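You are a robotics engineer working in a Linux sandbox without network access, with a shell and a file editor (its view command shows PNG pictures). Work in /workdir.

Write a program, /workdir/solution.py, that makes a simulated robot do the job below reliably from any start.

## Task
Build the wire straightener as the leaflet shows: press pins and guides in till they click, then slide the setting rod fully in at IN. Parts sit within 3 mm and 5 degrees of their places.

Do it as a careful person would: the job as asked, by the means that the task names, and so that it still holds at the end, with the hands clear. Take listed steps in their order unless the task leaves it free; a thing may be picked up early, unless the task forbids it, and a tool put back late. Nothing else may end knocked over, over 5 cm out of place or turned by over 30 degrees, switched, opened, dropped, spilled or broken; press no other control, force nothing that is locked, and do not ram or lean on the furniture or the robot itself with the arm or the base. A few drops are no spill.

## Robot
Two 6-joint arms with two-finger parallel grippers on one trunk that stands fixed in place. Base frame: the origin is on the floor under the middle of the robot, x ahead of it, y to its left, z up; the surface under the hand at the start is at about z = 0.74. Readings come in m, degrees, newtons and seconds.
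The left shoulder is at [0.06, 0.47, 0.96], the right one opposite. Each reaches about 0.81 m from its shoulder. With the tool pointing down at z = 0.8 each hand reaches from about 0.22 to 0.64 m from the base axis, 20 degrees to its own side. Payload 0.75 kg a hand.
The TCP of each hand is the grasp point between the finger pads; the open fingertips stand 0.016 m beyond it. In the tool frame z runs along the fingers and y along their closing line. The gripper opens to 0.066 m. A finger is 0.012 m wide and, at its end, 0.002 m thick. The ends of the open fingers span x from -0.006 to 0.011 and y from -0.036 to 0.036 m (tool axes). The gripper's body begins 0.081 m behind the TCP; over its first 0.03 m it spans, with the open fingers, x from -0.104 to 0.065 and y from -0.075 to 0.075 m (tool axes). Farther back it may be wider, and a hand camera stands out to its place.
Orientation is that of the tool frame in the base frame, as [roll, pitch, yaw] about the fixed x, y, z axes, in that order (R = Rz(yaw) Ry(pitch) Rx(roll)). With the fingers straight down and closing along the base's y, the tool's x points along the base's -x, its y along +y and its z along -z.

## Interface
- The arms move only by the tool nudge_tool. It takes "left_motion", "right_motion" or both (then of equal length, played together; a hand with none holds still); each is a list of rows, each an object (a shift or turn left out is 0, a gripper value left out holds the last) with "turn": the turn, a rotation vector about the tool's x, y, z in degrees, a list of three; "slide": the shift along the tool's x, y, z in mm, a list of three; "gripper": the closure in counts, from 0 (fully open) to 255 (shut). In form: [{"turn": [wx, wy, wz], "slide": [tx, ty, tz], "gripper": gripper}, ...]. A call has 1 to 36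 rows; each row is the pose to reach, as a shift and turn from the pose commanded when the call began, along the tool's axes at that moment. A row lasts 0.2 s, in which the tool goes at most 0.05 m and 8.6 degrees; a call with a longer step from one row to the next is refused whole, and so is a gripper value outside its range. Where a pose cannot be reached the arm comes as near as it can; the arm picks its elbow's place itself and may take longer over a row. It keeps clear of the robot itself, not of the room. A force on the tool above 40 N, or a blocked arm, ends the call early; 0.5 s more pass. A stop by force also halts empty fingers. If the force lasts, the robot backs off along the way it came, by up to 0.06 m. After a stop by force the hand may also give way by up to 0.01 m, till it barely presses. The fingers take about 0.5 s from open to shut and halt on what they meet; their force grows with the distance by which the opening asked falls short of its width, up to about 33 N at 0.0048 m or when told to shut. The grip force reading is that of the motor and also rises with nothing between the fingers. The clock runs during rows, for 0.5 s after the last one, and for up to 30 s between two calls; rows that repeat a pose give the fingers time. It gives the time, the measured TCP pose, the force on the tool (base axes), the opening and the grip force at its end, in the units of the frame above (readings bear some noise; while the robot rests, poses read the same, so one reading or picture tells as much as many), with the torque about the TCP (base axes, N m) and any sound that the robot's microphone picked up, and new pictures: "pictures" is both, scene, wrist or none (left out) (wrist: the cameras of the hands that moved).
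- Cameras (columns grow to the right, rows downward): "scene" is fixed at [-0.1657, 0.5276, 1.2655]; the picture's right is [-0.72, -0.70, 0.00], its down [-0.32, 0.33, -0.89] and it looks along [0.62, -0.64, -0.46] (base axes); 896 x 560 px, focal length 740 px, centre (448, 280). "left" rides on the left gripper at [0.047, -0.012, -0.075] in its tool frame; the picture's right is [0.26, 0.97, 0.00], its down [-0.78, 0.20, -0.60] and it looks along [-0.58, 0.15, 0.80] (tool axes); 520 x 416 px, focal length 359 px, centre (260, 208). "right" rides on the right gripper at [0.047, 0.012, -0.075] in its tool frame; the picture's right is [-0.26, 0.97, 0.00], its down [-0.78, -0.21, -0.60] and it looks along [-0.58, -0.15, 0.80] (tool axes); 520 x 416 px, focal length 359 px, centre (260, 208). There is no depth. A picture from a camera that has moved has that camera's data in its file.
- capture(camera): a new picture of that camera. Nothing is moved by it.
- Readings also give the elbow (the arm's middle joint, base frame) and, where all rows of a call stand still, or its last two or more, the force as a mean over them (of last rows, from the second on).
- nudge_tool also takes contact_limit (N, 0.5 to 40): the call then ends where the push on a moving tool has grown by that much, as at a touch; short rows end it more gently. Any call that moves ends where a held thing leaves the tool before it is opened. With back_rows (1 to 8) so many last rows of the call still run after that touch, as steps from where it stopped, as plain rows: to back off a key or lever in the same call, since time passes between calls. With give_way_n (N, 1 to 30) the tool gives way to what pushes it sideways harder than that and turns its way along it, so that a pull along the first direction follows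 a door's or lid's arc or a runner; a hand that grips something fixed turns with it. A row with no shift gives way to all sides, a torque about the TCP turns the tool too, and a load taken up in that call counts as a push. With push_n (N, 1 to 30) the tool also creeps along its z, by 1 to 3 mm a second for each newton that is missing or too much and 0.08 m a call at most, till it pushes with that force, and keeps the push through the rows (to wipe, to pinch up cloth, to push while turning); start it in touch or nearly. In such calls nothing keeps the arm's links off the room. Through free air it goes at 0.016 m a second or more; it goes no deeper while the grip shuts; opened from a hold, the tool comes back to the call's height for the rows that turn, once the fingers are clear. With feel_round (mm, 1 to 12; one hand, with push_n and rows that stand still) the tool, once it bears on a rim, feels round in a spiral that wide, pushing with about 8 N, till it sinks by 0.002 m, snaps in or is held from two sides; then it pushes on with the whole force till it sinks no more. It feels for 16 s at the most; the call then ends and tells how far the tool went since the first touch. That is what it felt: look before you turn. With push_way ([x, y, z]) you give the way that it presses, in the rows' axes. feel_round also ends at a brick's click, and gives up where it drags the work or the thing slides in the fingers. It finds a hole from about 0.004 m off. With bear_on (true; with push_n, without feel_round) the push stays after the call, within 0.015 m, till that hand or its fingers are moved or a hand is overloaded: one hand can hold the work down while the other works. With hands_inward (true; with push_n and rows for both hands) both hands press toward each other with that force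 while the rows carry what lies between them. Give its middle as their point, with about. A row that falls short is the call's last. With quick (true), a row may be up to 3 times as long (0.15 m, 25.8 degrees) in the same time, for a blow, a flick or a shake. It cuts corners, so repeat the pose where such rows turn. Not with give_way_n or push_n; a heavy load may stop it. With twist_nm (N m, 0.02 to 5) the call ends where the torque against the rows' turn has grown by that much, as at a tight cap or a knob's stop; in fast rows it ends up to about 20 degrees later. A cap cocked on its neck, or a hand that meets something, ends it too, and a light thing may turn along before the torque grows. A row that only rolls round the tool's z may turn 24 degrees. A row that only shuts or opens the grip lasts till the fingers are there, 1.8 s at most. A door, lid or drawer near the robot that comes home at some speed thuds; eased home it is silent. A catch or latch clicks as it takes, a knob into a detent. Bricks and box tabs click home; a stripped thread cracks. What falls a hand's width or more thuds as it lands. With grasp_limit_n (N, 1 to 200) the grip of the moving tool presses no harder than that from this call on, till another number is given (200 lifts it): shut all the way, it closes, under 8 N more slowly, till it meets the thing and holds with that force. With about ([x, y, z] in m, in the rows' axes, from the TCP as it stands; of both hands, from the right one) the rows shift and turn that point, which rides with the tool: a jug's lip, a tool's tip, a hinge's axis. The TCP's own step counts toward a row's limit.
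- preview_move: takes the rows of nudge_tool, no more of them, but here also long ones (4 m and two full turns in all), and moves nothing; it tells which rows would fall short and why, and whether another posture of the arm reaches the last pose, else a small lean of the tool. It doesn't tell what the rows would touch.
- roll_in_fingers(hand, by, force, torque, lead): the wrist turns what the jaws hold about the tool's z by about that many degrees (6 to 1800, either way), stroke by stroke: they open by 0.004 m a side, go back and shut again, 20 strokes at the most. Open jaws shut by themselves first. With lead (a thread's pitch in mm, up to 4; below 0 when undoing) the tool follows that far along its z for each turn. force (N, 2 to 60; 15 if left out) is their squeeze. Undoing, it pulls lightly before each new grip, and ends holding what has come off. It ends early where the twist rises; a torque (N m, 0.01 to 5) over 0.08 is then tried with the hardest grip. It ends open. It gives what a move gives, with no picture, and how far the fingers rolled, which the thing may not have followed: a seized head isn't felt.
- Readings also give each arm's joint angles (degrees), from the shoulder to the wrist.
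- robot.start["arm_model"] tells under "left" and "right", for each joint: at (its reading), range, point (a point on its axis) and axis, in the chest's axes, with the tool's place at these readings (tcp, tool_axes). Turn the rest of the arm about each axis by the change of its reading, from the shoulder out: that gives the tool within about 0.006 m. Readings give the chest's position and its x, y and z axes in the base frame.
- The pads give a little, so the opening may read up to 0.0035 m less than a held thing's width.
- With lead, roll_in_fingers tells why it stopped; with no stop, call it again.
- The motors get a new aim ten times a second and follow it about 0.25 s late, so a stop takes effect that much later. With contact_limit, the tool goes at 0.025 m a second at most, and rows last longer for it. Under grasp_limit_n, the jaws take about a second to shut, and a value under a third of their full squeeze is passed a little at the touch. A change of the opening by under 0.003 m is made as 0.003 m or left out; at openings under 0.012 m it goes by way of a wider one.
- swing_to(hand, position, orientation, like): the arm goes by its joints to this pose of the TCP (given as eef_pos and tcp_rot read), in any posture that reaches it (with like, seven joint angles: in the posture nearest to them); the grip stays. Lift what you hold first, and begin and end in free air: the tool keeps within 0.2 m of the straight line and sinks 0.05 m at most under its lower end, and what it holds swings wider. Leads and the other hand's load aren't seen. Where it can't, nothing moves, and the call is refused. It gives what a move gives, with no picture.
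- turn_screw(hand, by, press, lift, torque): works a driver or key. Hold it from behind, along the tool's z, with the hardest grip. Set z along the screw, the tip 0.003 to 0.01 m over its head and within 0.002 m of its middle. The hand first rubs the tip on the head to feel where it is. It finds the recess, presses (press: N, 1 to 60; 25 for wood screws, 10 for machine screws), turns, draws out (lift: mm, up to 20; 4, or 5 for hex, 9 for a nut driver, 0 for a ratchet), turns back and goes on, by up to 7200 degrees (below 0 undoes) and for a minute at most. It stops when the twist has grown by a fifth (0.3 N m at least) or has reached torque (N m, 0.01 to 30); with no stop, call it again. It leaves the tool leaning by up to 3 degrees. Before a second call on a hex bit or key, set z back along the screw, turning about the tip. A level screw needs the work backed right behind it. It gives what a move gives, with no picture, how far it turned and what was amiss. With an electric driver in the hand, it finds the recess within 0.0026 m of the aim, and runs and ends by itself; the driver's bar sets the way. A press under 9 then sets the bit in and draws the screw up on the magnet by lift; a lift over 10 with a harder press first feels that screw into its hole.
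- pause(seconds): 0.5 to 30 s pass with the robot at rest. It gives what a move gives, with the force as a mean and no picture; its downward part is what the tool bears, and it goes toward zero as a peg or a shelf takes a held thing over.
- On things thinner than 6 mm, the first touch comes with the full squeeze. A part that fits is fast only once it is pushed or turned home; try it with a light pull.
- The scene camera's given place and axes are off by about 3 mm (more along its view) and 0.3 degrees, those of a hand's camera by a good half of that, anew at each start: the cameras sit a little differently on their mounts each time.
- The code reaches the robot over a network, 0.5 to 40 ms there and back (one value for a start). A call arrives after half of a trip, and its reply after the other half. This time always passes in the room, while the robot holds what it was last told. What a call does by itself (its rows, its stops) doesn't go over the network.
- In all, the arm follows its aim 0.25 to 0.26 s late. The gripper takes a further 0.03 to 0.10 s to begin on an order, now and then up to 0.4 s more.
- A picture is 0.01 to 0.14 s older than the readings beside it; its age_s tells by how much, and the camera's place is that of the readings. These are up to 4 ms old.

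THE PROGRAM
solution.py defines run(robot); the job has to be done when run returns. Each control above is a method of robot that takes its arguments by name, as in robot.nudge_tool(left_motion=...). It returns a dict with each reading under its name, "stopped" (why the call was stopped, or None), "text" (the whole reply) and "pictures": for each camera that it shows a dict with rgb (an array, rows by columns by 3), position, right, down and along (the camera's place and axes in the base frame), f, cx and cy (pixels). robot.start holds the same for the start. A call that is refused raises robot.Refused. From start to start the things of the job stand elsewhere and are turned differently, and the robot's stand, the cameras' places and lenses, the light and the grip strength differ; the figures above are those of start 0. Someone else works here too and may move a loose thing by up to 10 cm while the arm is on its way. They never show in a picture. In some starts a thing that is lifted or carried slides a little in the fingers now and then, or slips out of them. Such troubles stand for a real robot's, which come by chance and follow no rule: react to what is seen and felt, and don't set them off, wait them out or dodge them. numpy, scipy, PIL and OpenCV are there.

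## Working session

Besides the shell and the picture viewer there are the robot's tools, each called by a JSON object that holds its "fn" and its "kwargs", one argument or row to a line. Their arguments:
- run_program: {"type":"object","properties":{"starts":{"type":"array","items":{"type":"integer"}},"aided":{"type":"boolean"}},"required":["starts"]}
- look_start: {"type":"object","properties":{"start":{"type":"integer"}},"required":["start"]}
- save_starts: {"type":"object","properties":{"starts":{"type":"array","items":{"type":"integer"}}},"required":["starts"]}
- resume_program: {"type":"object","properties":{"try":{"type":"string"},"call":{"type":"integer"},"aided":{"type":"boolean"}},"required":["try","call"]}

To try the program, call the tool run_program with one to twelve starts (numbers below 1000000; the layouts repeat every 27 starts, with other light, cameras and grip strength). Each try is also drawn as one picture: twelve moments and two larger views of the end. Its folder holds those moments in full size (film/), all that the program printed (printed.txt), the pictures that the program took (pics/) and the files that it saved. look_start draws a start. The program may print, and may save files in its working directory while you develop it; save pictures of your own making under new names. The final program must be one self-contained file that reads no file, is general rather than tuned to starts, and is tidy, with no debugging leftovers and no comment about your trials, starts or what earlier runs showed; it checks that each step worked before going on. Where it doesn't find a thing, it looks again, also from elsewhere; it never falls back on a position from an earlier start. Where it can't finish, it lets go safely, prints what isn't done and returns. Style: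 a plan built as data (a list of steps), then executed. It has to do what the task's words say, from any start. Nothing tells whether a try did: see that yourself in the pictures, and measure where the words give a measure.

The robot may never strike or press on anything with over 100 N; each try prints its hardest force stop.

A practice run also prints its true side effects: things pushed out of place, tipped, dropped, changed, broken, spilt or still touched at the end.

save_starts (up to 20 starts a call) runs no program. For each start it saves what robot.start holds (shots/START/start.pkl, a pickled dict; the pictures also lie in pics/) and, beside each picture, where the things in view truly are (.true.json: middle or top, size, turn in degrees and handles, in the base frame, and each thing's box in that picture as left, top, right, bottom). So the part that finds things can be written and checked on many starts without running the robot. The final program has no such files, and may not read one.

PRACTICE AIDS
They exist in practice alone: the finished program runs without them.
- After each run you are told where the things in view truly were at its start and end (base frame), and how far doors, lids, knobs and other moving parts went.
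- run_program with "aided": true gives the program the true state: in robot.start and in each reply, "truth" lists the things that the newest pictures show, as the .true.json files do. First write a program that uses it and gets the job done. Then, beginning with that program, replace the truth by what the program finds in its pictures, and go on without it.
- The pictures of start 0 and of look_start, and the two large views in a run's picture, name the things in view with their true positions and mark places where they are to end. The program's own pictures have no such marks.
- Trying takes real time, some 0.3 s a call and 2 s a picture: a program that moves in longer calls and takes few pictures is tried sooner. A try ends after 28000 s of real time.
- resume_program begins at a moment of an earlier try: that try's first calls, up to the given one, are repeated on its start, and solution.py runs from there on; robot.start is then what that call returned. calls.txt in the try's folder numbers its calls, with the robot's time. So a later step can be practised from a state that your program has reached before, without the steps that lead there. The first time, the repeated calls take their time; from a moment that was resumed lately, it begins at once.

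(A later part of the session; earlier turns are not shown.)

{"fn": "run_program", "kwargs": {
  "starts": [1141,1151,1123,1125,1107,1109,1112,1120,1127,1131]
}}

```text
start 1141: the program ran to its end; ended at 1563 s after 1016 calls; force stops 0; side effects: none; picture: runs/033_start1141/film.png
truly, at the start (base frame, m): orange straightener bed middle [0.552, 0.145, 0.751], turned -89.0 degrees; long bronze bush middle [0.482, 0.223, 0.75], turned 76.0 degrees; white grooved roller middle [0.617, 0.448, 0.747], turned 69.0 degrees; long bronze bush middle [0.319, 0.211, 0.75], turned 47.0 degrees; white grooved roller middle [0.642, 0.167, 0.747], turned 131.0 degrees; long bronze bush middle [0.492, 0.298, 0.766], turned -10.0 degrees; white grooved roller middle [0.298, 0.422, 0.757], turned -133.0 degrees; long bronze bush middle [0.697, 0.404, 0.75], turned -107.0 degrees; white grooved roller middle [0.45, 0.063, 0.747], turned 98.0 degrees; long bronze bush middle [0.592, 0.272, 0.748], turned 8.0 degrees; white grooved roller middle [0.627, 0.389, 0.757], turned -88.0 degrees; red-handled setting rod middle [0.382, 0.163, 0.77], turned 174.0 degrees; steel axle pin middle [0.323, 0.023, 0.749], turned 18.0 degrees; steel axle pin middle [0.384, -0.137, 0.749], turned 0.0 degrees; steel axle pin middle [0.444, -0.012, 0.764], turned 53.0 degrees; steel axle pin middle [0.568, -0.15, 0.749], turned 173.0 degrees
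truly, at the end (base frame, m): orange straightener bed middle [0.552, 0.145, 0.751], turned -89.0 degrees; white grooved roller middle [0.57, 0.095, 0.769], turned -32.0 degrees; white grooved roller middle [0.534, 0.119, 0.769], turned 93.0 degrees; white grooved roller middle [0.568, 0.195, 0.769], turned -165.0 degrees; white grooved roller middle [0.569, 0.145, 0.769], turned 100.0 degrees; white grooved roller middle [0.534, 0.169, 0.769], turned 168.0 degrees; red-handled setting rod middle [0.551, 0.156, 0.769], turned -179.0 degrees; steel axle pin middle [0.568, 0.195, 0.768], turned 79.0 degrees; steel axle pin middle [0.534, 0.17, 0.768], turned 97.0 degrees; steel axle pin middle [0.57, 0.095, 0.768], turned 110.0 degrees; steel axle pin middle [0.535, 0.12, 0.768], turned 101.0 degrees; steel axle pin middle [0.569, 0.145, 0.768], turned -96.0 degrees; brass wire guide middle [0.55, 0.224, 0.765], turned 91.0 degrees; brass wire guide middle [0.553, 0.066, 0.765], turned -89.0 degrees; aluminium bearing bridge middle [0.395, -0.455, 0.764], turned -90.0 degrees; grey kit board middle [0.395, -0.455, 0.75], turned -90.0 degrees
The wire straightener is built; 7 of its 7 pins and guides were heard to click.

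start 1151: the program ran to its end; ended at 1447 s after 1022 calls; force stops 0; side effects: none; picture: runs/033_start1151/film.png
truly, at the start (base frame, m): orange straightener bed middle [0.486, 0.145, 0.751], turned 86.0 degrees; long bronze bush middle [0.565, 0.234, 0.75], turned 57.0 degrees; white grooved roller middle [0.668, 0.394, 0.747], turned 89.0 degrees; long bronze bush middle [0.553, 0.424, 0.748], turned -179.0 degrees; white grooved roller middle [0.467, 0.283, 0.763], turned -143.0 degrees; long bronze bush middle [0.452, 0.432, 0.75], turned -87.0 degrees; white grooved roller middle [0.341, 0.425, 0.747], turned -47.0 degrees; long bronze bush middle [0.305, 0.234, 0.75], turned -7.0 degrees; white grooved roller middle [0.642, 0.161, 0.747], turned -67.0 degrees; long bronze bush middle [0.56, 0.333, 0.766], turned 66.0 degrees; white grooved roller middle [0.607, 0.35, 0.763], turned 99.0 degrees; red-handled setting rod middle [0.37, 0.143, 0.77], turned -179.0 degrees; steel axle pin middle [0.322, -0.004, 0.749], turned 143.0 degrees; steel axle pin middle [0.363, -0.165, 0.749], turned -34.0 degrees; steel axle pin middle [0.444, -0.012, 0.764], turned 53.0 degrees; steel axle pin middle [0.436, -0.157, 0.749], turned -59.0 degrees
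truly, at the end (base frame, m): orange straightener bed middle [0.488, 0.157, 0.751], turned 68.0 degrees; white grooved roller middle [0.472, 0.163, 0.769], turned 81.0 degrees; white grooved roller middle [0.491, 0.21, 0.769], turned 20.0 degrees; white grooved roller middle [0.495, 0.127, 0.769], turned -39.0 degrees; white grooved roller middle [0.454, 0.117, 0.769], turned -8.0 degrees; white grooved roller middle [0.514, 0.174, 0.769], turned -160.0 degrees; red-handled setting rod middle [0.484, 0.147, 0.769], turned 158.0 degrees; steel axle pin middle [0.454, 0.117, 0.768], turned -142.0 degrees; steel axle pin middle [0.491, 0.21, 0.768], turned -98.0 degrees; steel axle pin middle [0.514, 0.174, 0.768], turned 53.0 degrees; steel axle pin middle [0.472, 0.163, 0.768], turned -122.0 degrees; steel axle pin middle [0.495, 0.127, 0.768], turned -140.0 degrees; brass wire guide middle [0.518, 0.23, 0.765], turned 68.0 degrees; brass wire guide middle [0.459, 0.084, 0.765], turned -112.0 degrees; aluminium bearing bridge middle [0.395, -0.455, 0.764], turned -90.0 degrees; grey kit board middle [0.395, -0.455, 0.75], turned -90.0 degrees
The wire straightener is built; 7 of its 7 pins and guides were heard to click.

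start 1123: the program ran to its end; ended at 1435 s after 970 calls; force stops 0; side effects: none; picture: runs/033_start1123/film.png
truly, at the start (base frame, m): orange straightener bed middle [0.542, -0.009, 0.751], turned -62.0 degrees; long bronze bush middle [0.319, 0.136, 0.75], turned -112.0 degrees; white grooved roller middle [0.429, 0.275, 0.747], turned -23.0 degrees; long bronze bush middle [0.304, -0.011, 0.75], turned 35.0 degrees; white grooved roller middle [0.43, 0.152, 0.763], turned -144.0 degrees; long bronze bush middle [0.351, 0.095, 0.748], turned -172.0 degrees; white grooved roller middle [0.546, 0.266, 0.755], turned -87.0 degrees; long bronze bush middle [0.671, 0.284, 0.75], turned 178.0 degrees; white grooved roller middle [0.651, 0.164, 0.757], turned 11.0 degrees; long bronze bush middle [0.554, 0.204, 0.766], turned 0.0 degrees; white grooved roller middle [0.354, 0.236, 0.763], turned 42.0 degrees; red-handled setting rod middle [0.394, -0.007, 0.77], turned 180.0 degrees; steel axle pin middle [0.338, -0.188, 0.749], turned -72.0 degrees; steel axle pin middle [0.414, -0.297, 0.749], turned -56.0 degrees; steel axle pin middle [0.444, -0.105, 0.749], turned 143.0 degrees; steel axle pin middle [0.444, -0.228, 0.764], turned -75.0 degrees
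truly, at the end (base frame, m): orange straightener bed middle [0.542, -0.009, 0.751], turned -62.0 degrees; long bronze bush middle [0.534, 0.043, 0.768], turned 29.0 degrees; white grooved roller middle [0.534, 0.043, 0.769], turned -105.0 degrees; white grooved roller middle [0.538, -0.039, 0.769], turned 162.0 degrees; white grooved roller middle [0.581, -0.045, 0.769], turned 176.0 degrees; white grooved roller middle [0.515, 0.004, 0.769], turned 74.0 degrees; white grooved roller middle [0.558, -0.001, 0.769], turned 36.0 degrees; red-handled setting rod middle [0.537, 0.001, 0.769], turned 28.0 degrees; steel axle pin middle [0.534, 0.043, 0.768], turned -118.0 degrees; steel axle pin middle [0.538, -0.039, 0.769], turned -68.0 degrees; steel axle pin middle [0.515, 0.005, 0.768], turned -132.0 degrees; steel axle pin middle [0.581, -0.045, 0.768], turned 77.0 degrees; steel axle pin middle [0.557, -0.001, 0.768], turned -29.0 degrees; brass wire guide middle [0.579, -0.079, 0.765], turned 118.0 degrees; brass wire guide middle [0.505, 0.061, 0.765], turned 118.0 degrees; red timer cam middle [0.368, -0.388, 0.762], turned -101.0 degrees
The wire straightener is built; 7 of its 7 pins and guides were heard to click.

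start 1125: the program ran to its end; ended at 1411 s after 948 calls; force stops 0; side effects: none; picture: runs/033_start1125/film.png
truly, at the start (base frame, m): orange straightener bed middle [0.458, 0.014, 0.751], turned -89.0 degrees; long bronze bush middle [0.279, -0.123, 0.75], turned -126.0 degrees; white grooved roller middle [0.285, 0.119, 0.757], turned 22.0 degrees; long bronze bush middle [0.506, 0.277, 0.75], turned -54.0 degrees; white grooved roller middle [0.569, 0.247, 0.763], turned -99.0 degrees; long bronze bush middle [0.298, -0.012, 0.75], turned 90.0 degrees; white grooved roller middle [0.552, 0.087, 0.747], turned 41.0 degrees; long bronze bush middle [0.255, -0.026, 0.75], turned 151.0 degrees; white grooved roller middle [0.446, 0.214, 0.763], turned 171.0 degrees; long bronze bush middle [0.53, -0.147, 0.766], turned 100.0 degrees; white grooved roller middle [0.35, 0.28, 0.747], turned 154.0 degrees; red-handled setting rod middle [0.344, -0.007, 0.77], turned 180.0 degrees; steel axle pin middle [0.332, -0.162, 0.764], turned 158.0 degrees; steel axle pin middle [0.29, -0.18, 0.749], turned 88.0 degrees; steel axle pin middle [0.394, -0.162, 0.764], turned 53.0 degrees; steel axle pin middle [0.398, -0.313, 0.749], turned -67.0 degrees
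truly, at the end (base frame, m): orange straightener bed middle [0.458, 0.014, 0.751], turned -89.0 degrees; white grooved roller middle [0.477, -0.036, 0.769], turned -142.0 degrees; long bronze bush middle [0.475, 0.064, 0.768], turned -174.0 degrees; white grooved roller middle [0.475, 0.064, 0.769], turned 137.0 degrees; white grooved roller middle [0.44, 0.038, 0.769], turned 80.0 degrees; white grooved roller middle [0.441, -0.012, 0.769], turned -34.0 degrees; white grooved roller middle [0.476, 0.014, 0.769], turned 12.0 degrees; red-handled setting rod middle [0.458, 0.025, 0.769], turned -179.0 degrees; steel axle pin middle [0.476, -0.036, 0.768], turned 148.0 degrees; steel axle pin middle [0.44, 0.038, 0.768], turned -139.0 degrees; steel axle pin middle [0.475, 0.014, 0.768], turned -151.0 degrees; steel axle pin middle [0.474, 0.064, 0.768], turned -140.0 degrees; steel axle pin middle [0.441, -0.012, 0.768], turned -180.0 degrees; brass wire guide middle [0.457, 0.093, 0.765], turned 91.0 degrees; brass wire guide middle [0.459, -0.065, 0.765], turned -89.0 degrees; yellow timer cam middle [0.379, -0.451, 0.763], turned -72.0 degrees
The wire straightener is built; 7 of its 7 pins and guides were heard to click.

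start 1107: the program ran to its end; ended at 1550 s after 1006 calls; force stops 0; side effects: none; picture: runs/033_start1107/film.png
truly, at the start (base frame, m): orange straightener bed middle [0.548, -0.02, 0.751], turned -1.0 degrees; long bronze bush middle [0.346, -0.147, 0.75], turned 4.0 degrees; white grooved roller middle [0.316, 0.092, 0.747], turned -154.0 degrees; long bronze bush middle [0.566, 0.197, 0.766], turned -163.0 degrees; white grooved roller middle [0.384, 0.281, 0.747], turned -119.0 degrees; long bronze bush middle [0.54, 0.111, 0.75], turned -98.0 degrees; white grooved roller middle [0.378, 0.198, 0.763], turned 83.0 degrees; long bronze bush middle [0.359, 0.097, 0.748], turned -2.0 degrees; white grooved roller middle [0.584, 0.088, 0.747], turned 86.0 degrees; long bronze bush middle [0.573, -0.092, 0.75], turned 128.0 degrees; white grooved roller middle [0.518, 0.213, 0.763], turned -71.0 degrees; red-handled setting rod middle [0.404, -0.005, 0.77], turned -177.0 degrees; steel axle pin middle [0.335, -0.104, 0.749], turned -87.0 degrees; steel axle pin middle [0.308, -0.212, 0.749], turned -178.0 degrees; steel axle pin middle [0.45, -0.164, 0.764], turned 50.0 degrees; steel axle pin middle [0.418, -0.311, 0.749], turned 28.0 degrees
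truly, at the end (base frame, m): orange straightener bed middle [0.532, -0.021, 0.751], turned -49.0 degrees; white grooved roller middle [0.535, -0.051, 0.769], turned 31.0 degrees; white grooved roller middle [0.545, -0.009, 0.769], turned 150.0 degrees; white grooved roller middle [0.578, -0.047, 0.769], turned 178.0 degrees; white grooved roller middle [0.513, 0.029, 0.769], turned 105.0 degrees; long bronze bush middle [0.535, -0.051, 0.768], turned 64.0 degrees; white grooved roller middle [0.502, -0.013, 0.769], turned -100.0 degrees; red-handled setting rod middle [0.524, -0.012, 0.769], turned -139.0 degrees; steel axle pin middle [0.545, -0.009, 0.768], turned 79.0 degrees; steel axle pin middle [0.577, -0.047, 0.768], turned -176.0 degrees; steel axle pin middle [0.535, -0.051, 0.769], turned -112.0 degrees; steel axle pin middle [0.512, 0.029, 0.768], turned -145.0 degrees; steel axle pin middle [0.502, -0.013, 0.768], turned 71.0 degrees; brass wire guide middle [0.583, -0.081, 0.765], turned -49.0 degrees; brass wire guide middle [0.48, 0.04, 0.765], turned -49.0 degrees; red timer cam middle [0.368, -0.388, 0.762], turned -101.0 degrees
The wire straightener is built; 7 of its 7 pins and guides were heard to click.

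start 1109: the program ran to its end; ended at 1310 s after 888 calls; force stops 0; side effects: none; picture: runs/033_start1109/film.png
truly, at the start (base frame, m): orange straightener bed middle [0.49, -0.055, 0.751], turned -90.0 degrees; long bronze bush middle [0.281, 0.032, 0.75], turned -20.0 degrees; white grooved roller middle [0.569, 0.22, 0.747], turned -98.0 degrees; long bronze bush middle [0.281, 0.235, 0.75], turned -69.0 degrees; white grooved roller middle [0.337, 0.166, 0.763], turned 159.0 degrees; long bronze bush middle [0.608, 0.048, 0.75], turned -91.0 degrees; white grooved roller middle [0.482, 0.162, 0.763], turned -165.0 degrees; long bronze bush middle [0.338, 0.232, 0.75], turned 32.0 degrees; white grooved roller middle [0.273, 0.183, 0.755], turned 68.0 degrees; long bronze bush middle [0.403, -0.129, 0.75], turned -2.0 degrees; white grooved roller middle [0.565, 0.029, 0.747], turned -91.0 degrees; red-handled setting rod middle [0.351, -0.052, 0.77], turned 178.0 degrees; steel axle pin middle [0.283, -0.154, 0.749], turned 64.0 degrees; steel axle pin middle [0.317, -0.344, 0.749], turned 98.0 degrees; steel axle pin middle [0.394, -0.212, 0.764], turned 53.0 degrees; steel axle pin middle [0.382, -0.353, 0.749], turned -43.0 degrees
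truly, at the end (base frame, m): orange straightener bed middle [0.49, -0.055, 0.751], turned -90.0 degrees; white grooved roller middle [0.508, -0.005, 0.769], turned -56.0 degrees; white grooved roller middle [0.508, -0.055, 0.769], turned 46.0 degrees; white grooved roller middle [0.473, -0.08, 0.769], turned -103.0 degrees; long bronze bush middle [0.473, -0.03, 0.768], turned 143.0 degrees; white grooved roller middle [0.508, -0.105, 0.769], turned -162.0 degrees; white grooved roller middle [0.472, -0.03, 0.769], turned -158.0 degrees; red-handled setting rod middle [0.49, -0.044, 0.769], turned 180.0 degrees; steel axle pin middle [0.473, -0.03, 0.768], turned -152.0 degrees; steel axle pin middle [0.507, -0.105, 0.768], turned 148.0 degrees; steel axle pin middle [0.507, -0.005, 0.768], turned -133.0 degrees; steel axle pin middle [0.507, -0.055, 0.768], turned -140.0 degrees; steel axle pin middle [0.473, -0.08, 0.769], turned -138.0 degrees; brass wire guide middle [0.49, -0.134, 0.765], turned -90.0 degrees; brass wire guide middle [0.49, 0.024, 0.765], turned 90.0 degrees; white top bearing middle [0.38, -0.437, 0.756], turned 34.0 degrees
The wire straightener is built; 7 of its 7 pins and guides were heard to click.

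start 1112: the program ran to its end; ended at 1513 s after 1026 calls; force stops 0; side effects: none; picture: runs/033_start1112/film.png
truly, at the start (base frame, m): orange straightener bed middle [0.58, -0.117, 0.751], turned -102.0 degrees; long bronze bush middle [0.298, 0.062, 0.75], turned -152.0 degrees; white grooved roller middle [0.349, 0.0, 0.747], turned -70.0 degrees; long bronze bush middle [0.454, -0.087, 0.75], turned -155.0 degrees; white grooved roller middle [0.468, -0.198, 0.747], turned -104.0 degrees; long bronze bush middle [0.535, 0.011, 0.75], turned 92.0 degrees; white grooved roller middle [0.458, 0.115, 0.763], turned -21.0 degrees; long bronze bush middle [0.391, 0.106, 0.766], turned 156.0 degrees; white grooved roller middle [0.309, 0.122, 0.747], turned -11.0 degrees; long bronze bush middle [0.528, 0.091, 0.766], turned 170.0 degrees; white grooved roller middle [0.63, 0.162, 0.755], turned 16.0 degrees; red-handled setting rod middle [0.394, -0.107, 0.77], turned 180.0 degrees; steel axle pin middle [0.338, -0.269, 0.749], turned 77.0 degrees; steel axle pin middle [0.43, -0.413, 0.749], turned -5.0 degrees; steel axle pin middle [0.444, -0.262, 0.764], turned 53.0 degrees; steel axle pin middle [0.444, -0.328, 0.764], turned -75.0 degrees
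truly, at the end (base frame, m): orange straightener bed middle [0.516, -0.093, 0.751], turned -108.0 degrees; white grooved roller middle [0.533, -0.098, 0.769], turned -84.0 degrees; white grooved roller middle [0.517, -0.145, 0.769], turned 37.0 degrees; white grooved roller middle [0.508, -0.063, 0.769], turned -154.0 degrees; white grooved roller middle [0.548, -0.05, 0.769], turned -45.0 degrees; white grooved roller middle [0.492, -0.111, 0.769], turned -173.0 degrees; red-handled setting rod middle [0.52, -0.082, 0.769], turned 162.0 degrees; steel axle pin middle [0.492, -0.111, 0.768], turned 172.0 degrees; steel axle pin middle [0.508, -0.063, 0.768], turned 132.0 degrees; steel axle pin middle [0.548, -0.05, 0.768], turned -150.0 degrees; steel axle pin middle [0.517, -0.145, 0.768], turned -77.0 degrees; steel axle pin middle [0.533, -0.098, 0.769], turned -113.0 degrees; brass wire guide middle [0.541, -0.017, 0.765], turned -108.0 degrees; brass wire guide middle [0.492, -0.168, 0.765], turned -108.0 degrees; red timer cam middle [0.368, -0.488, 0.762], turned -101.0 degrees; white top bearing middle [0.43, -0.487, 0.756], turned 34.0 degrees
The wire straightener is built; 7 of its 7 pins and guides were heard to click.

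start 1120: the program ran to its end; ended at 1335 s after 880 calls; force stops 0; side effects: none; picture: runs/033_start1120/film.png
truly, at the start (base frame, m): orange straightener bed middle [0.496, -0.001, 0.751], turned -85.0 degrees; long bronze bush middle [0.271, 0.289, 0.75], turned -106.0 degrees; white grooved roller middle [0.32, 0.27, 0.747], turned -167.0 degrees; long bronze bush middle [0.452, 0.208, 0.766], turned 25.0 degrees; white grooved roller middle [0.619, 0.238, 0.747], turned -173.0 degrees; long bronze bush middle [0.283, -0.081, 0.75], turned 144.0 degrees; white grooved roller middle [0.554, 0.162, 0.763], turned -11.0 degrees; long bronze bush middle [0.376, 0.084, 0.75], turned 82.0 degrees; white grooved roller middle [0.271, 0.028, 0.747], turned -131.0 degrees; long bronze bush middle [0.266, 0.108, 0.75], turned 157.0 degrees; white grooved roller middle [0.566, 0.267, 0.757], turned -1.0 degrees; red-handled setting rod middle [0.344, -0.007, 0.77], turned 180.0 degrees; steel axle pin middle [0.332, -0.162, 0.764], turned 158.0 degrees; steel axle pin middle [0.311, -0.303, 0.749], turned -122.0 degrees; steel axle pin middle [0.394, -0.162, 0.764], turned 53.0 degrees; steel axle pin middle [0.45, -0.311, 0.749], turned -5.0 degrees
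truly, at the end (base frame, m): orange straightener bed middle [0.496, -0.001, 0.751], turned -85.0 degrees; white grooved roller middle [0.476, 0.022, 0.769], turned 56.0 degrees; white grooved roller middle [0.514, 0.0, 0.769], turned -101.0 degrees; white grooved roller middle [0.481, -0.028, 0.769], turned -116.0 degrees; white grooved roller middle [0.509, 0.05, 0.769], turned 51.0 degrees; white grooved roller middle [0.519, -0.049, 0.769], turned 147.0 degrees; red-handled setting rod middle [0.495, 0.01, 0.769], turned 5.0 degrees; steel axle pin middle [0.509, 0.05, 0.768], turned -35.0 degrees; steel axle pin middle [0.481, -0.028, 0.768], turned 154.0 degrees; steel axle pin middle [0.514, 0.0, 0.768], turned -156.0 degrees; steel axle pin middle [0.477, 0.022, 0.768], turned -147.0 degrees; steel axle pin middle [0.518, -0.049, 0.768], turned -110.0 degrees; brass wire guide middle [0.489, 0.077, 0.765], turned 95.0 degrees; brass wire guide middle [0.504, -0.08, 0.765], turned -85.0 degrees; yellow timer cam middle [0.379, -0.451, 0.763], turned -72.0 degrees; white top bearing middle [0.38, -0.387, 0.756], turned 34.0 degrees
The wire straightener is built; 7 of its 7 pins and guides were heard to click.

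start 1127: the program ran to its end; ended at 1411 s after 973 calls; force stops 0; side effects: none; picture: runs/033_start1127/film.png
truly, at the start (base frame, m): orange straightener bed middle [0.54, -0.155, 0.751], turned -90.0 degrees; long bronze bush middle [0.53, -0.039, 0.75], turned 74.0 degrees; white grooved roller middle [0.5, 0.127, 0.747], turned 3.0 degrees; long bronze bush middle [0.652, -0.087, 0.75], turned -130.0 degrees; white grooved roller middle [0.414, 0.129, 0.747], turned -131.0 degrees; long bronze bush middle [0.382, -0.027, 0.766], turned 3.0 degrees; white grooved roller middle [0.381, 0.069, 0.763], turned -79.0 degrees; long bronze bush middle [0.369, 0.008, 0.766], turned -34.0 degrees; white grooved roller middle [0.523, 0.053, 0.763], turned 117.0 degrees; long bronze bush middle [0.454, 0.013, 0.766], turned 164.0 degrees; white grooved roller middle [0.604, 0.097, 0.763], turned 7.0 degrees; red-handled setting rod middle [0.387, -0.157, 0.77], turned -174.0 degrees; steel axle pin middle [0.329, -0.225, 0.749], turned -88.0 degrees; steel axle pin middle [0.395, -0.448, 0.749], turned -119.0 degrees; steel axle pin middle [0.444, -0.312, 0.764], turned 53.0 degrees; steel axle pin middle [0.586, -0.445, 0.749], turned 79.0 degrees
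truly, at the end (base frame, m): orange straightener bed middle [0.54, -0.155, 0.751], turned -90.0 degrees; white grooved roller middle [0.523, -0.13, 0.769], turned 114.0 degrees; white grooved roller middle [0.557, -0.105, 0.769], turned 67.0 degrees; white grooved roller middle [0.558, -0.205, 0.769], turned -127.0 degrees; white grooved roller middle [0.558, -0.155, 0.769], turned 154.0 degrees; white grooved roller middle [0.522, -0.18, 0.769], turned -118.0 degrees; red-handled setting rod middle [0.54, -0.144, 0.769], turned -180.0 degrees; steel axle pin middle [0.557, -0.105, 0.768], turned -160.0 degrees; steel axle pin middle [0.523, -0.18, 0.768], turned 118.0 degrees; steel axle pin middle [0.557, -0.205, 0.768], turned -61.0 degrees; steel axle pin middle [0.557, -0.155, 0.769], turned 138.0 degrees; steel axle pin middle [0.523, -0.13, 0.768], turned 139.0 degrees; brass wire guide middle [0.54, -0.076, 0.765], turned -90.0 degrees; brass wire guide middle [0.54, -0.234, 0.765], turned -90.0 degrees; red timer cam middle [0.368, -0.538, 0.762], turned -101.0 degrees; white top bearing middle [0.43, -0.537, 0.756], turned 34.0 degrees
The wire straightener is built; 7 of its 7 pins and guides were heard to click.

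start 1131: the program ran to its end; ended at 1325 s after 883 calls; force stops 0; side effects: none; picture: runs/033_start1131/film.png
truly, at the start (base frame, m): orange straightener bed middle [0.579, -0.013, 0.751], turned -95.0 degrees; long bronze bush middle [0.481, -0.098, 0.75], turned -138.0 degrees; white grooved roller middle [0.39, 0.205, 0.763], turned 163.0 degrees; long bronze bush middle [0.481, 0.184, 0.766], turned -119.0 degrees; white grooved roller middle [0.432, 0.281, 0.747], turned -39.0 degrees; long bronze bush middle [0.455, -0.003, 0.75], turned -149.0 degrees; white grooved roller middle [0.341, 0.138, 0.763], turned 141.0 degrees; long bronze bush middle [0.504, 0.269, 0.748], turned 179.0 degrees; white grooved roller middle [0.324, 0.055, 0.747], turned -52.0 degrees; long bronze bush middle [0.325, 0.236, 0.75], turned -157.0 degrees; white grooved roller middle [0.619, 0.154, 0.763], turned 172.0 degrees; red-handled setting rod middle [0.394, -0.007, 0.77], turned 180.0 degrees; steel axle pin middle [0.326, -0.092, 0.749], turned -33.0 degrees; steel axle pin middle [0.382, -0.228, 0.764], turned 173.0 degrees; steel axle pin middle [0.444, -0.162, 0.764], turned 53.0 degrees; steel axle pin middle [0.452, -0.302, 0.749], turned -167.0 degrees
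truly, at the end (base frame, m): orange straightener bed middle [0.579, -0.013, 0.751], turned -95.0 degrees; white grooved roller middle [0.601, 0.035, 0.769], turned -30.0 degrees; white grooved roller middle [0.564, 0.013, 0.769], turned 78.0 degrees; white grooved roller middle [0.597, -0.015, 0.769], turned 152.0 degrees; white grooved roller middle [0.592, -0.065, 0.769], turned -89.0 degrees; white grooved roller middle [0.56, -0.037, 0.769], turned 57.0 degrees; red-handled setting rod middle [0.58, -0.002, 0.769], turned 175.0 degrees; steel axle pin middle [0.601, 0.035, 0.768], turned 167.0 degrees; steel axle pin middle [0.597, -0.015, 0.768], turned 13.0 degrees; steel axle pin middle [0.592, -0.065, 0.768], turned -177.0 degrees; steel axle pin middle [0.56, -0.037, 0.768], turned 172.0 degrees; steel axle pin middle [0.564, 0.013, 0.768], turned -23.0 degrees; brass wire guide middle [0.586, 0.066, 0.765], turned -95.0 degrees; brass wire guide middle [0.572, -0.092, 0.765], turned -95.0 degrees; red timer cam middle [0.368, -0.388, 0.762], turned -101.0 degrees; flanged bronze bush middle [0.37, -0.453, 0.754], turned -84.0 degrees
The wire straightener is built; 7 of its 7 pins and guides were heard to click.
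```

```bash
cd /workdir && cmp solution.py runs/033_start1141/solution.py && cmp solution.py old/v28/solution_final.py && echo same file; ls runs/033_start1141; cut -d' ' -f4- runs/033_*/calls.txt | sort | uniq -c | sort -rn | head; python - <<'E'
import numpy as np
# bed x,y,yaw | rollers | pins | guides | rod  (mm, from the run's true end positions)
R={1141:((552,145,-89),[(570,95),(534,119),(568,195),(569,145),(534,169)],[(568,195),(534,170),(570,95),(535,120),(569,145)],[(550,224),(553,66)],(551,156)),
1151:((488,157,68),[(472,163),(491,210),(495,127),(454,117),(514,174)],[(454,117),(491,210),(514,174),(472,163),(495,127)],[(518,230),(459,84)],(484,147)),
1123:((542,-9,-62),[(534,43),(538,-39),(581,-45),(515,4),(558,-1)],[(534,43),(538,-39),(515,5),(581,-45),(557,-1)],[(579,-79),(505,61)],(537,1)),
1125:((458,14,-89),[(477,-36),(475,64),(440,38),(441,-12),(476,14)],[(476,-36),(440,38),(475,14),(474,64),(441,-12)],[(457,93),(459,-65)],(458,25)),
1107:((532,-21,-49),[(535,-51),(545,-9),(578,-47),(513,29),(502,-13)],[(545,-9),(577,-47),(535,-51),(512,29),(502,-13)],[(583,-81),(480,40)],(524,-12)),
1109:((490,-55,-90),[(508,-5),(508,-55),(473,-80),(508,-105),(472,-30)],[(473,-30),(507,-105),(507,-5),(507,-55),(473,-80)],[(490,-134),(490,24)],(490,-44)),
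1112:((516,-93,-108),[(533,-98),(517,-145),(508,-63),(548,-50),(492,-111)],[(492,-111),(508,-63),(548,-50),(517,-145),(533,-98)],[(541,-17),(492,-168)],(520,-82)),
1120:((496,-1,-85),[(476,22),(514,0),(481,-28),(509,50),(519,-49)],[(509,50),(481,-28),(514,0),(477,22),(518,-49)],[(489,77),(504,-80)],(495,10)),
1127:((540,-155,-90),[(523,-130),(557,-105),(558,-205),(558,-155),(522,-180)],[(557,-105),(523,-180),(557,-205),(557,-155),(523,-130)],[(540,-76),(540,-234)],(540,-144)),
1131:((579,-13,-95),[(601,35),(564,13),(597,-15),(592,-65),(560,-37)],[(601,35),(597,-15),(592,-65),(560,-37),(564,13)],[(586,66),(572,-92)],(580,-2))}
H=np.array([(-50,17.25),(-25,-17.25),(0,17.25),(25,-17.25),(50,17.25)]); G=np.array([(-79,0),(79,0)])
for s,((x,y,a),ro,pi,gu,rod) in R.items():
    c,n=np.cos(np.radians(a)),np.sin(np.radians(a)); f=lambda p:(np.array(p,float).reshape(-1,2)-[x,y])@[[c,-n],[n,c]]
    e=lambda p,T:np.linalg.norm(f(p)[:,None]-T,axis=-1).min(0).max()
    print(s,'worst mm: roller %.1f pin %.1f guide %.1f'%(e(ro,H),e(pi,H),e(gu,G)),'rod',f(rod)[0].round(1))
E
```

```text
same file
calls.txt
film
film.png
pics
printed.txt
solution.py
   8439 nudge_tool
    716 capture
    457 swing_to
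1141 worst mm: roller 1.4 pin 0.5 guide 0.6 rod [-11.   -0.8]
1151 worst mm: roller 0.7 pin 0.7 guide 0.6 rod [-10.8  -0. ]
1123 worst mm: roller 1.0 pin 0.5 guide 0.3 rod [-11.2   0.3]
1125 worst mm: roller 0.9 pin 0.8 guide 0.4 rod [-11.    0.2]
1107 worst mm: roller 1.2 pin 1.0 guide 1.4 rod [-12.   -0.1]
1109 worst mm: roller 0.8 pin 0.3 guide 0.0 rod [-11.   0.]
1112 worst mm: roller 1.1 pin 1.1 guide 1.0 rod [-11.7   0.4]
1120 worst mm: roller 1.5 pin 1.0 guide 1.2 rod [-11.  -0.]
1127 worst mm: roller 0.8 pin 0.3 guide 0.0 rod [-11.   0.]
1131 worst mm: roller 1.0 pin 1.0 guide 0.3 rod [-11.   0.]
```

View /workdir/runs/033_start1141/film.png

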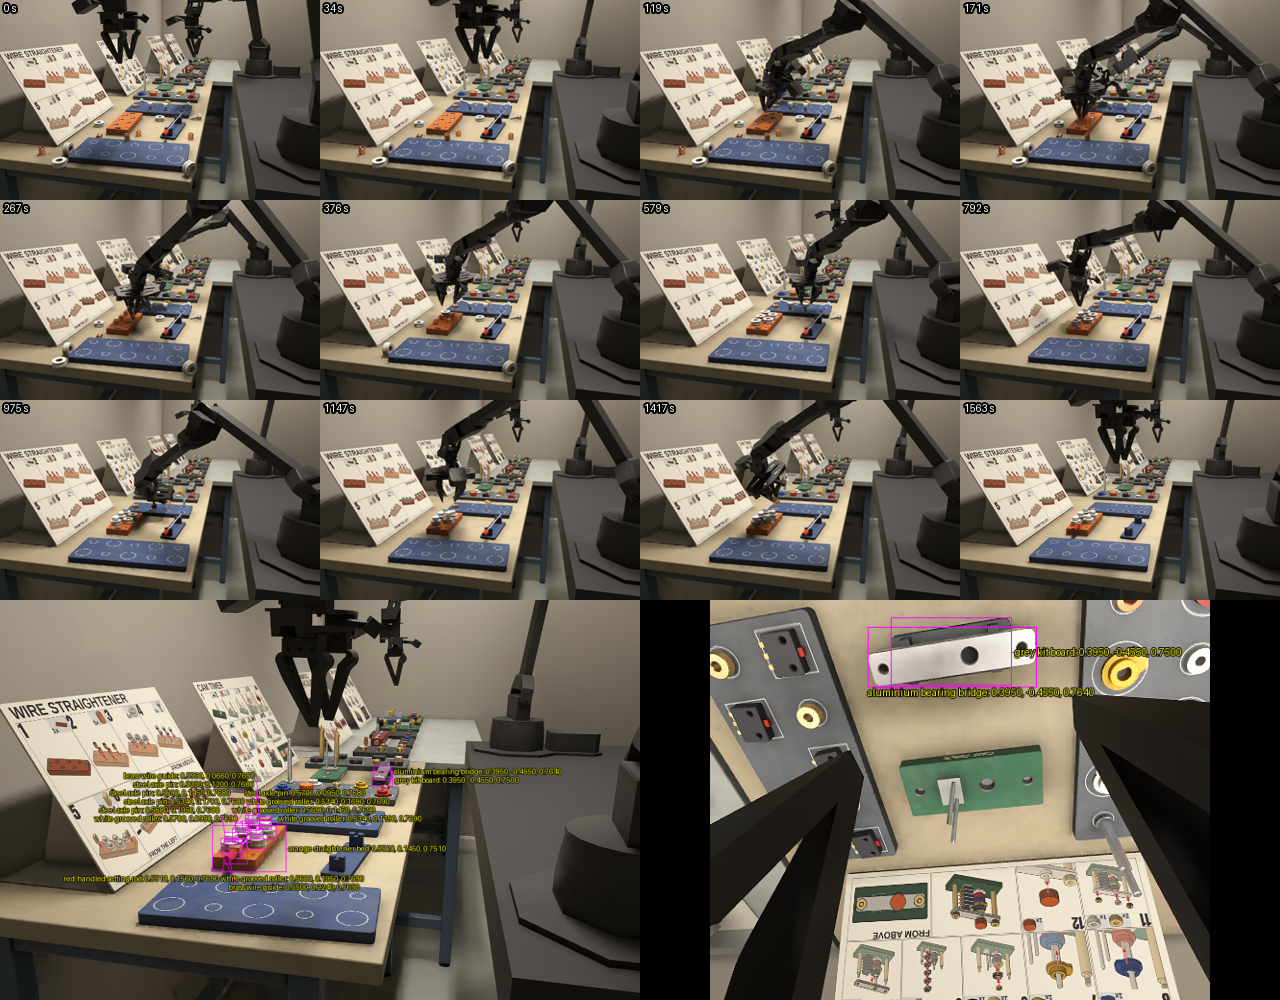

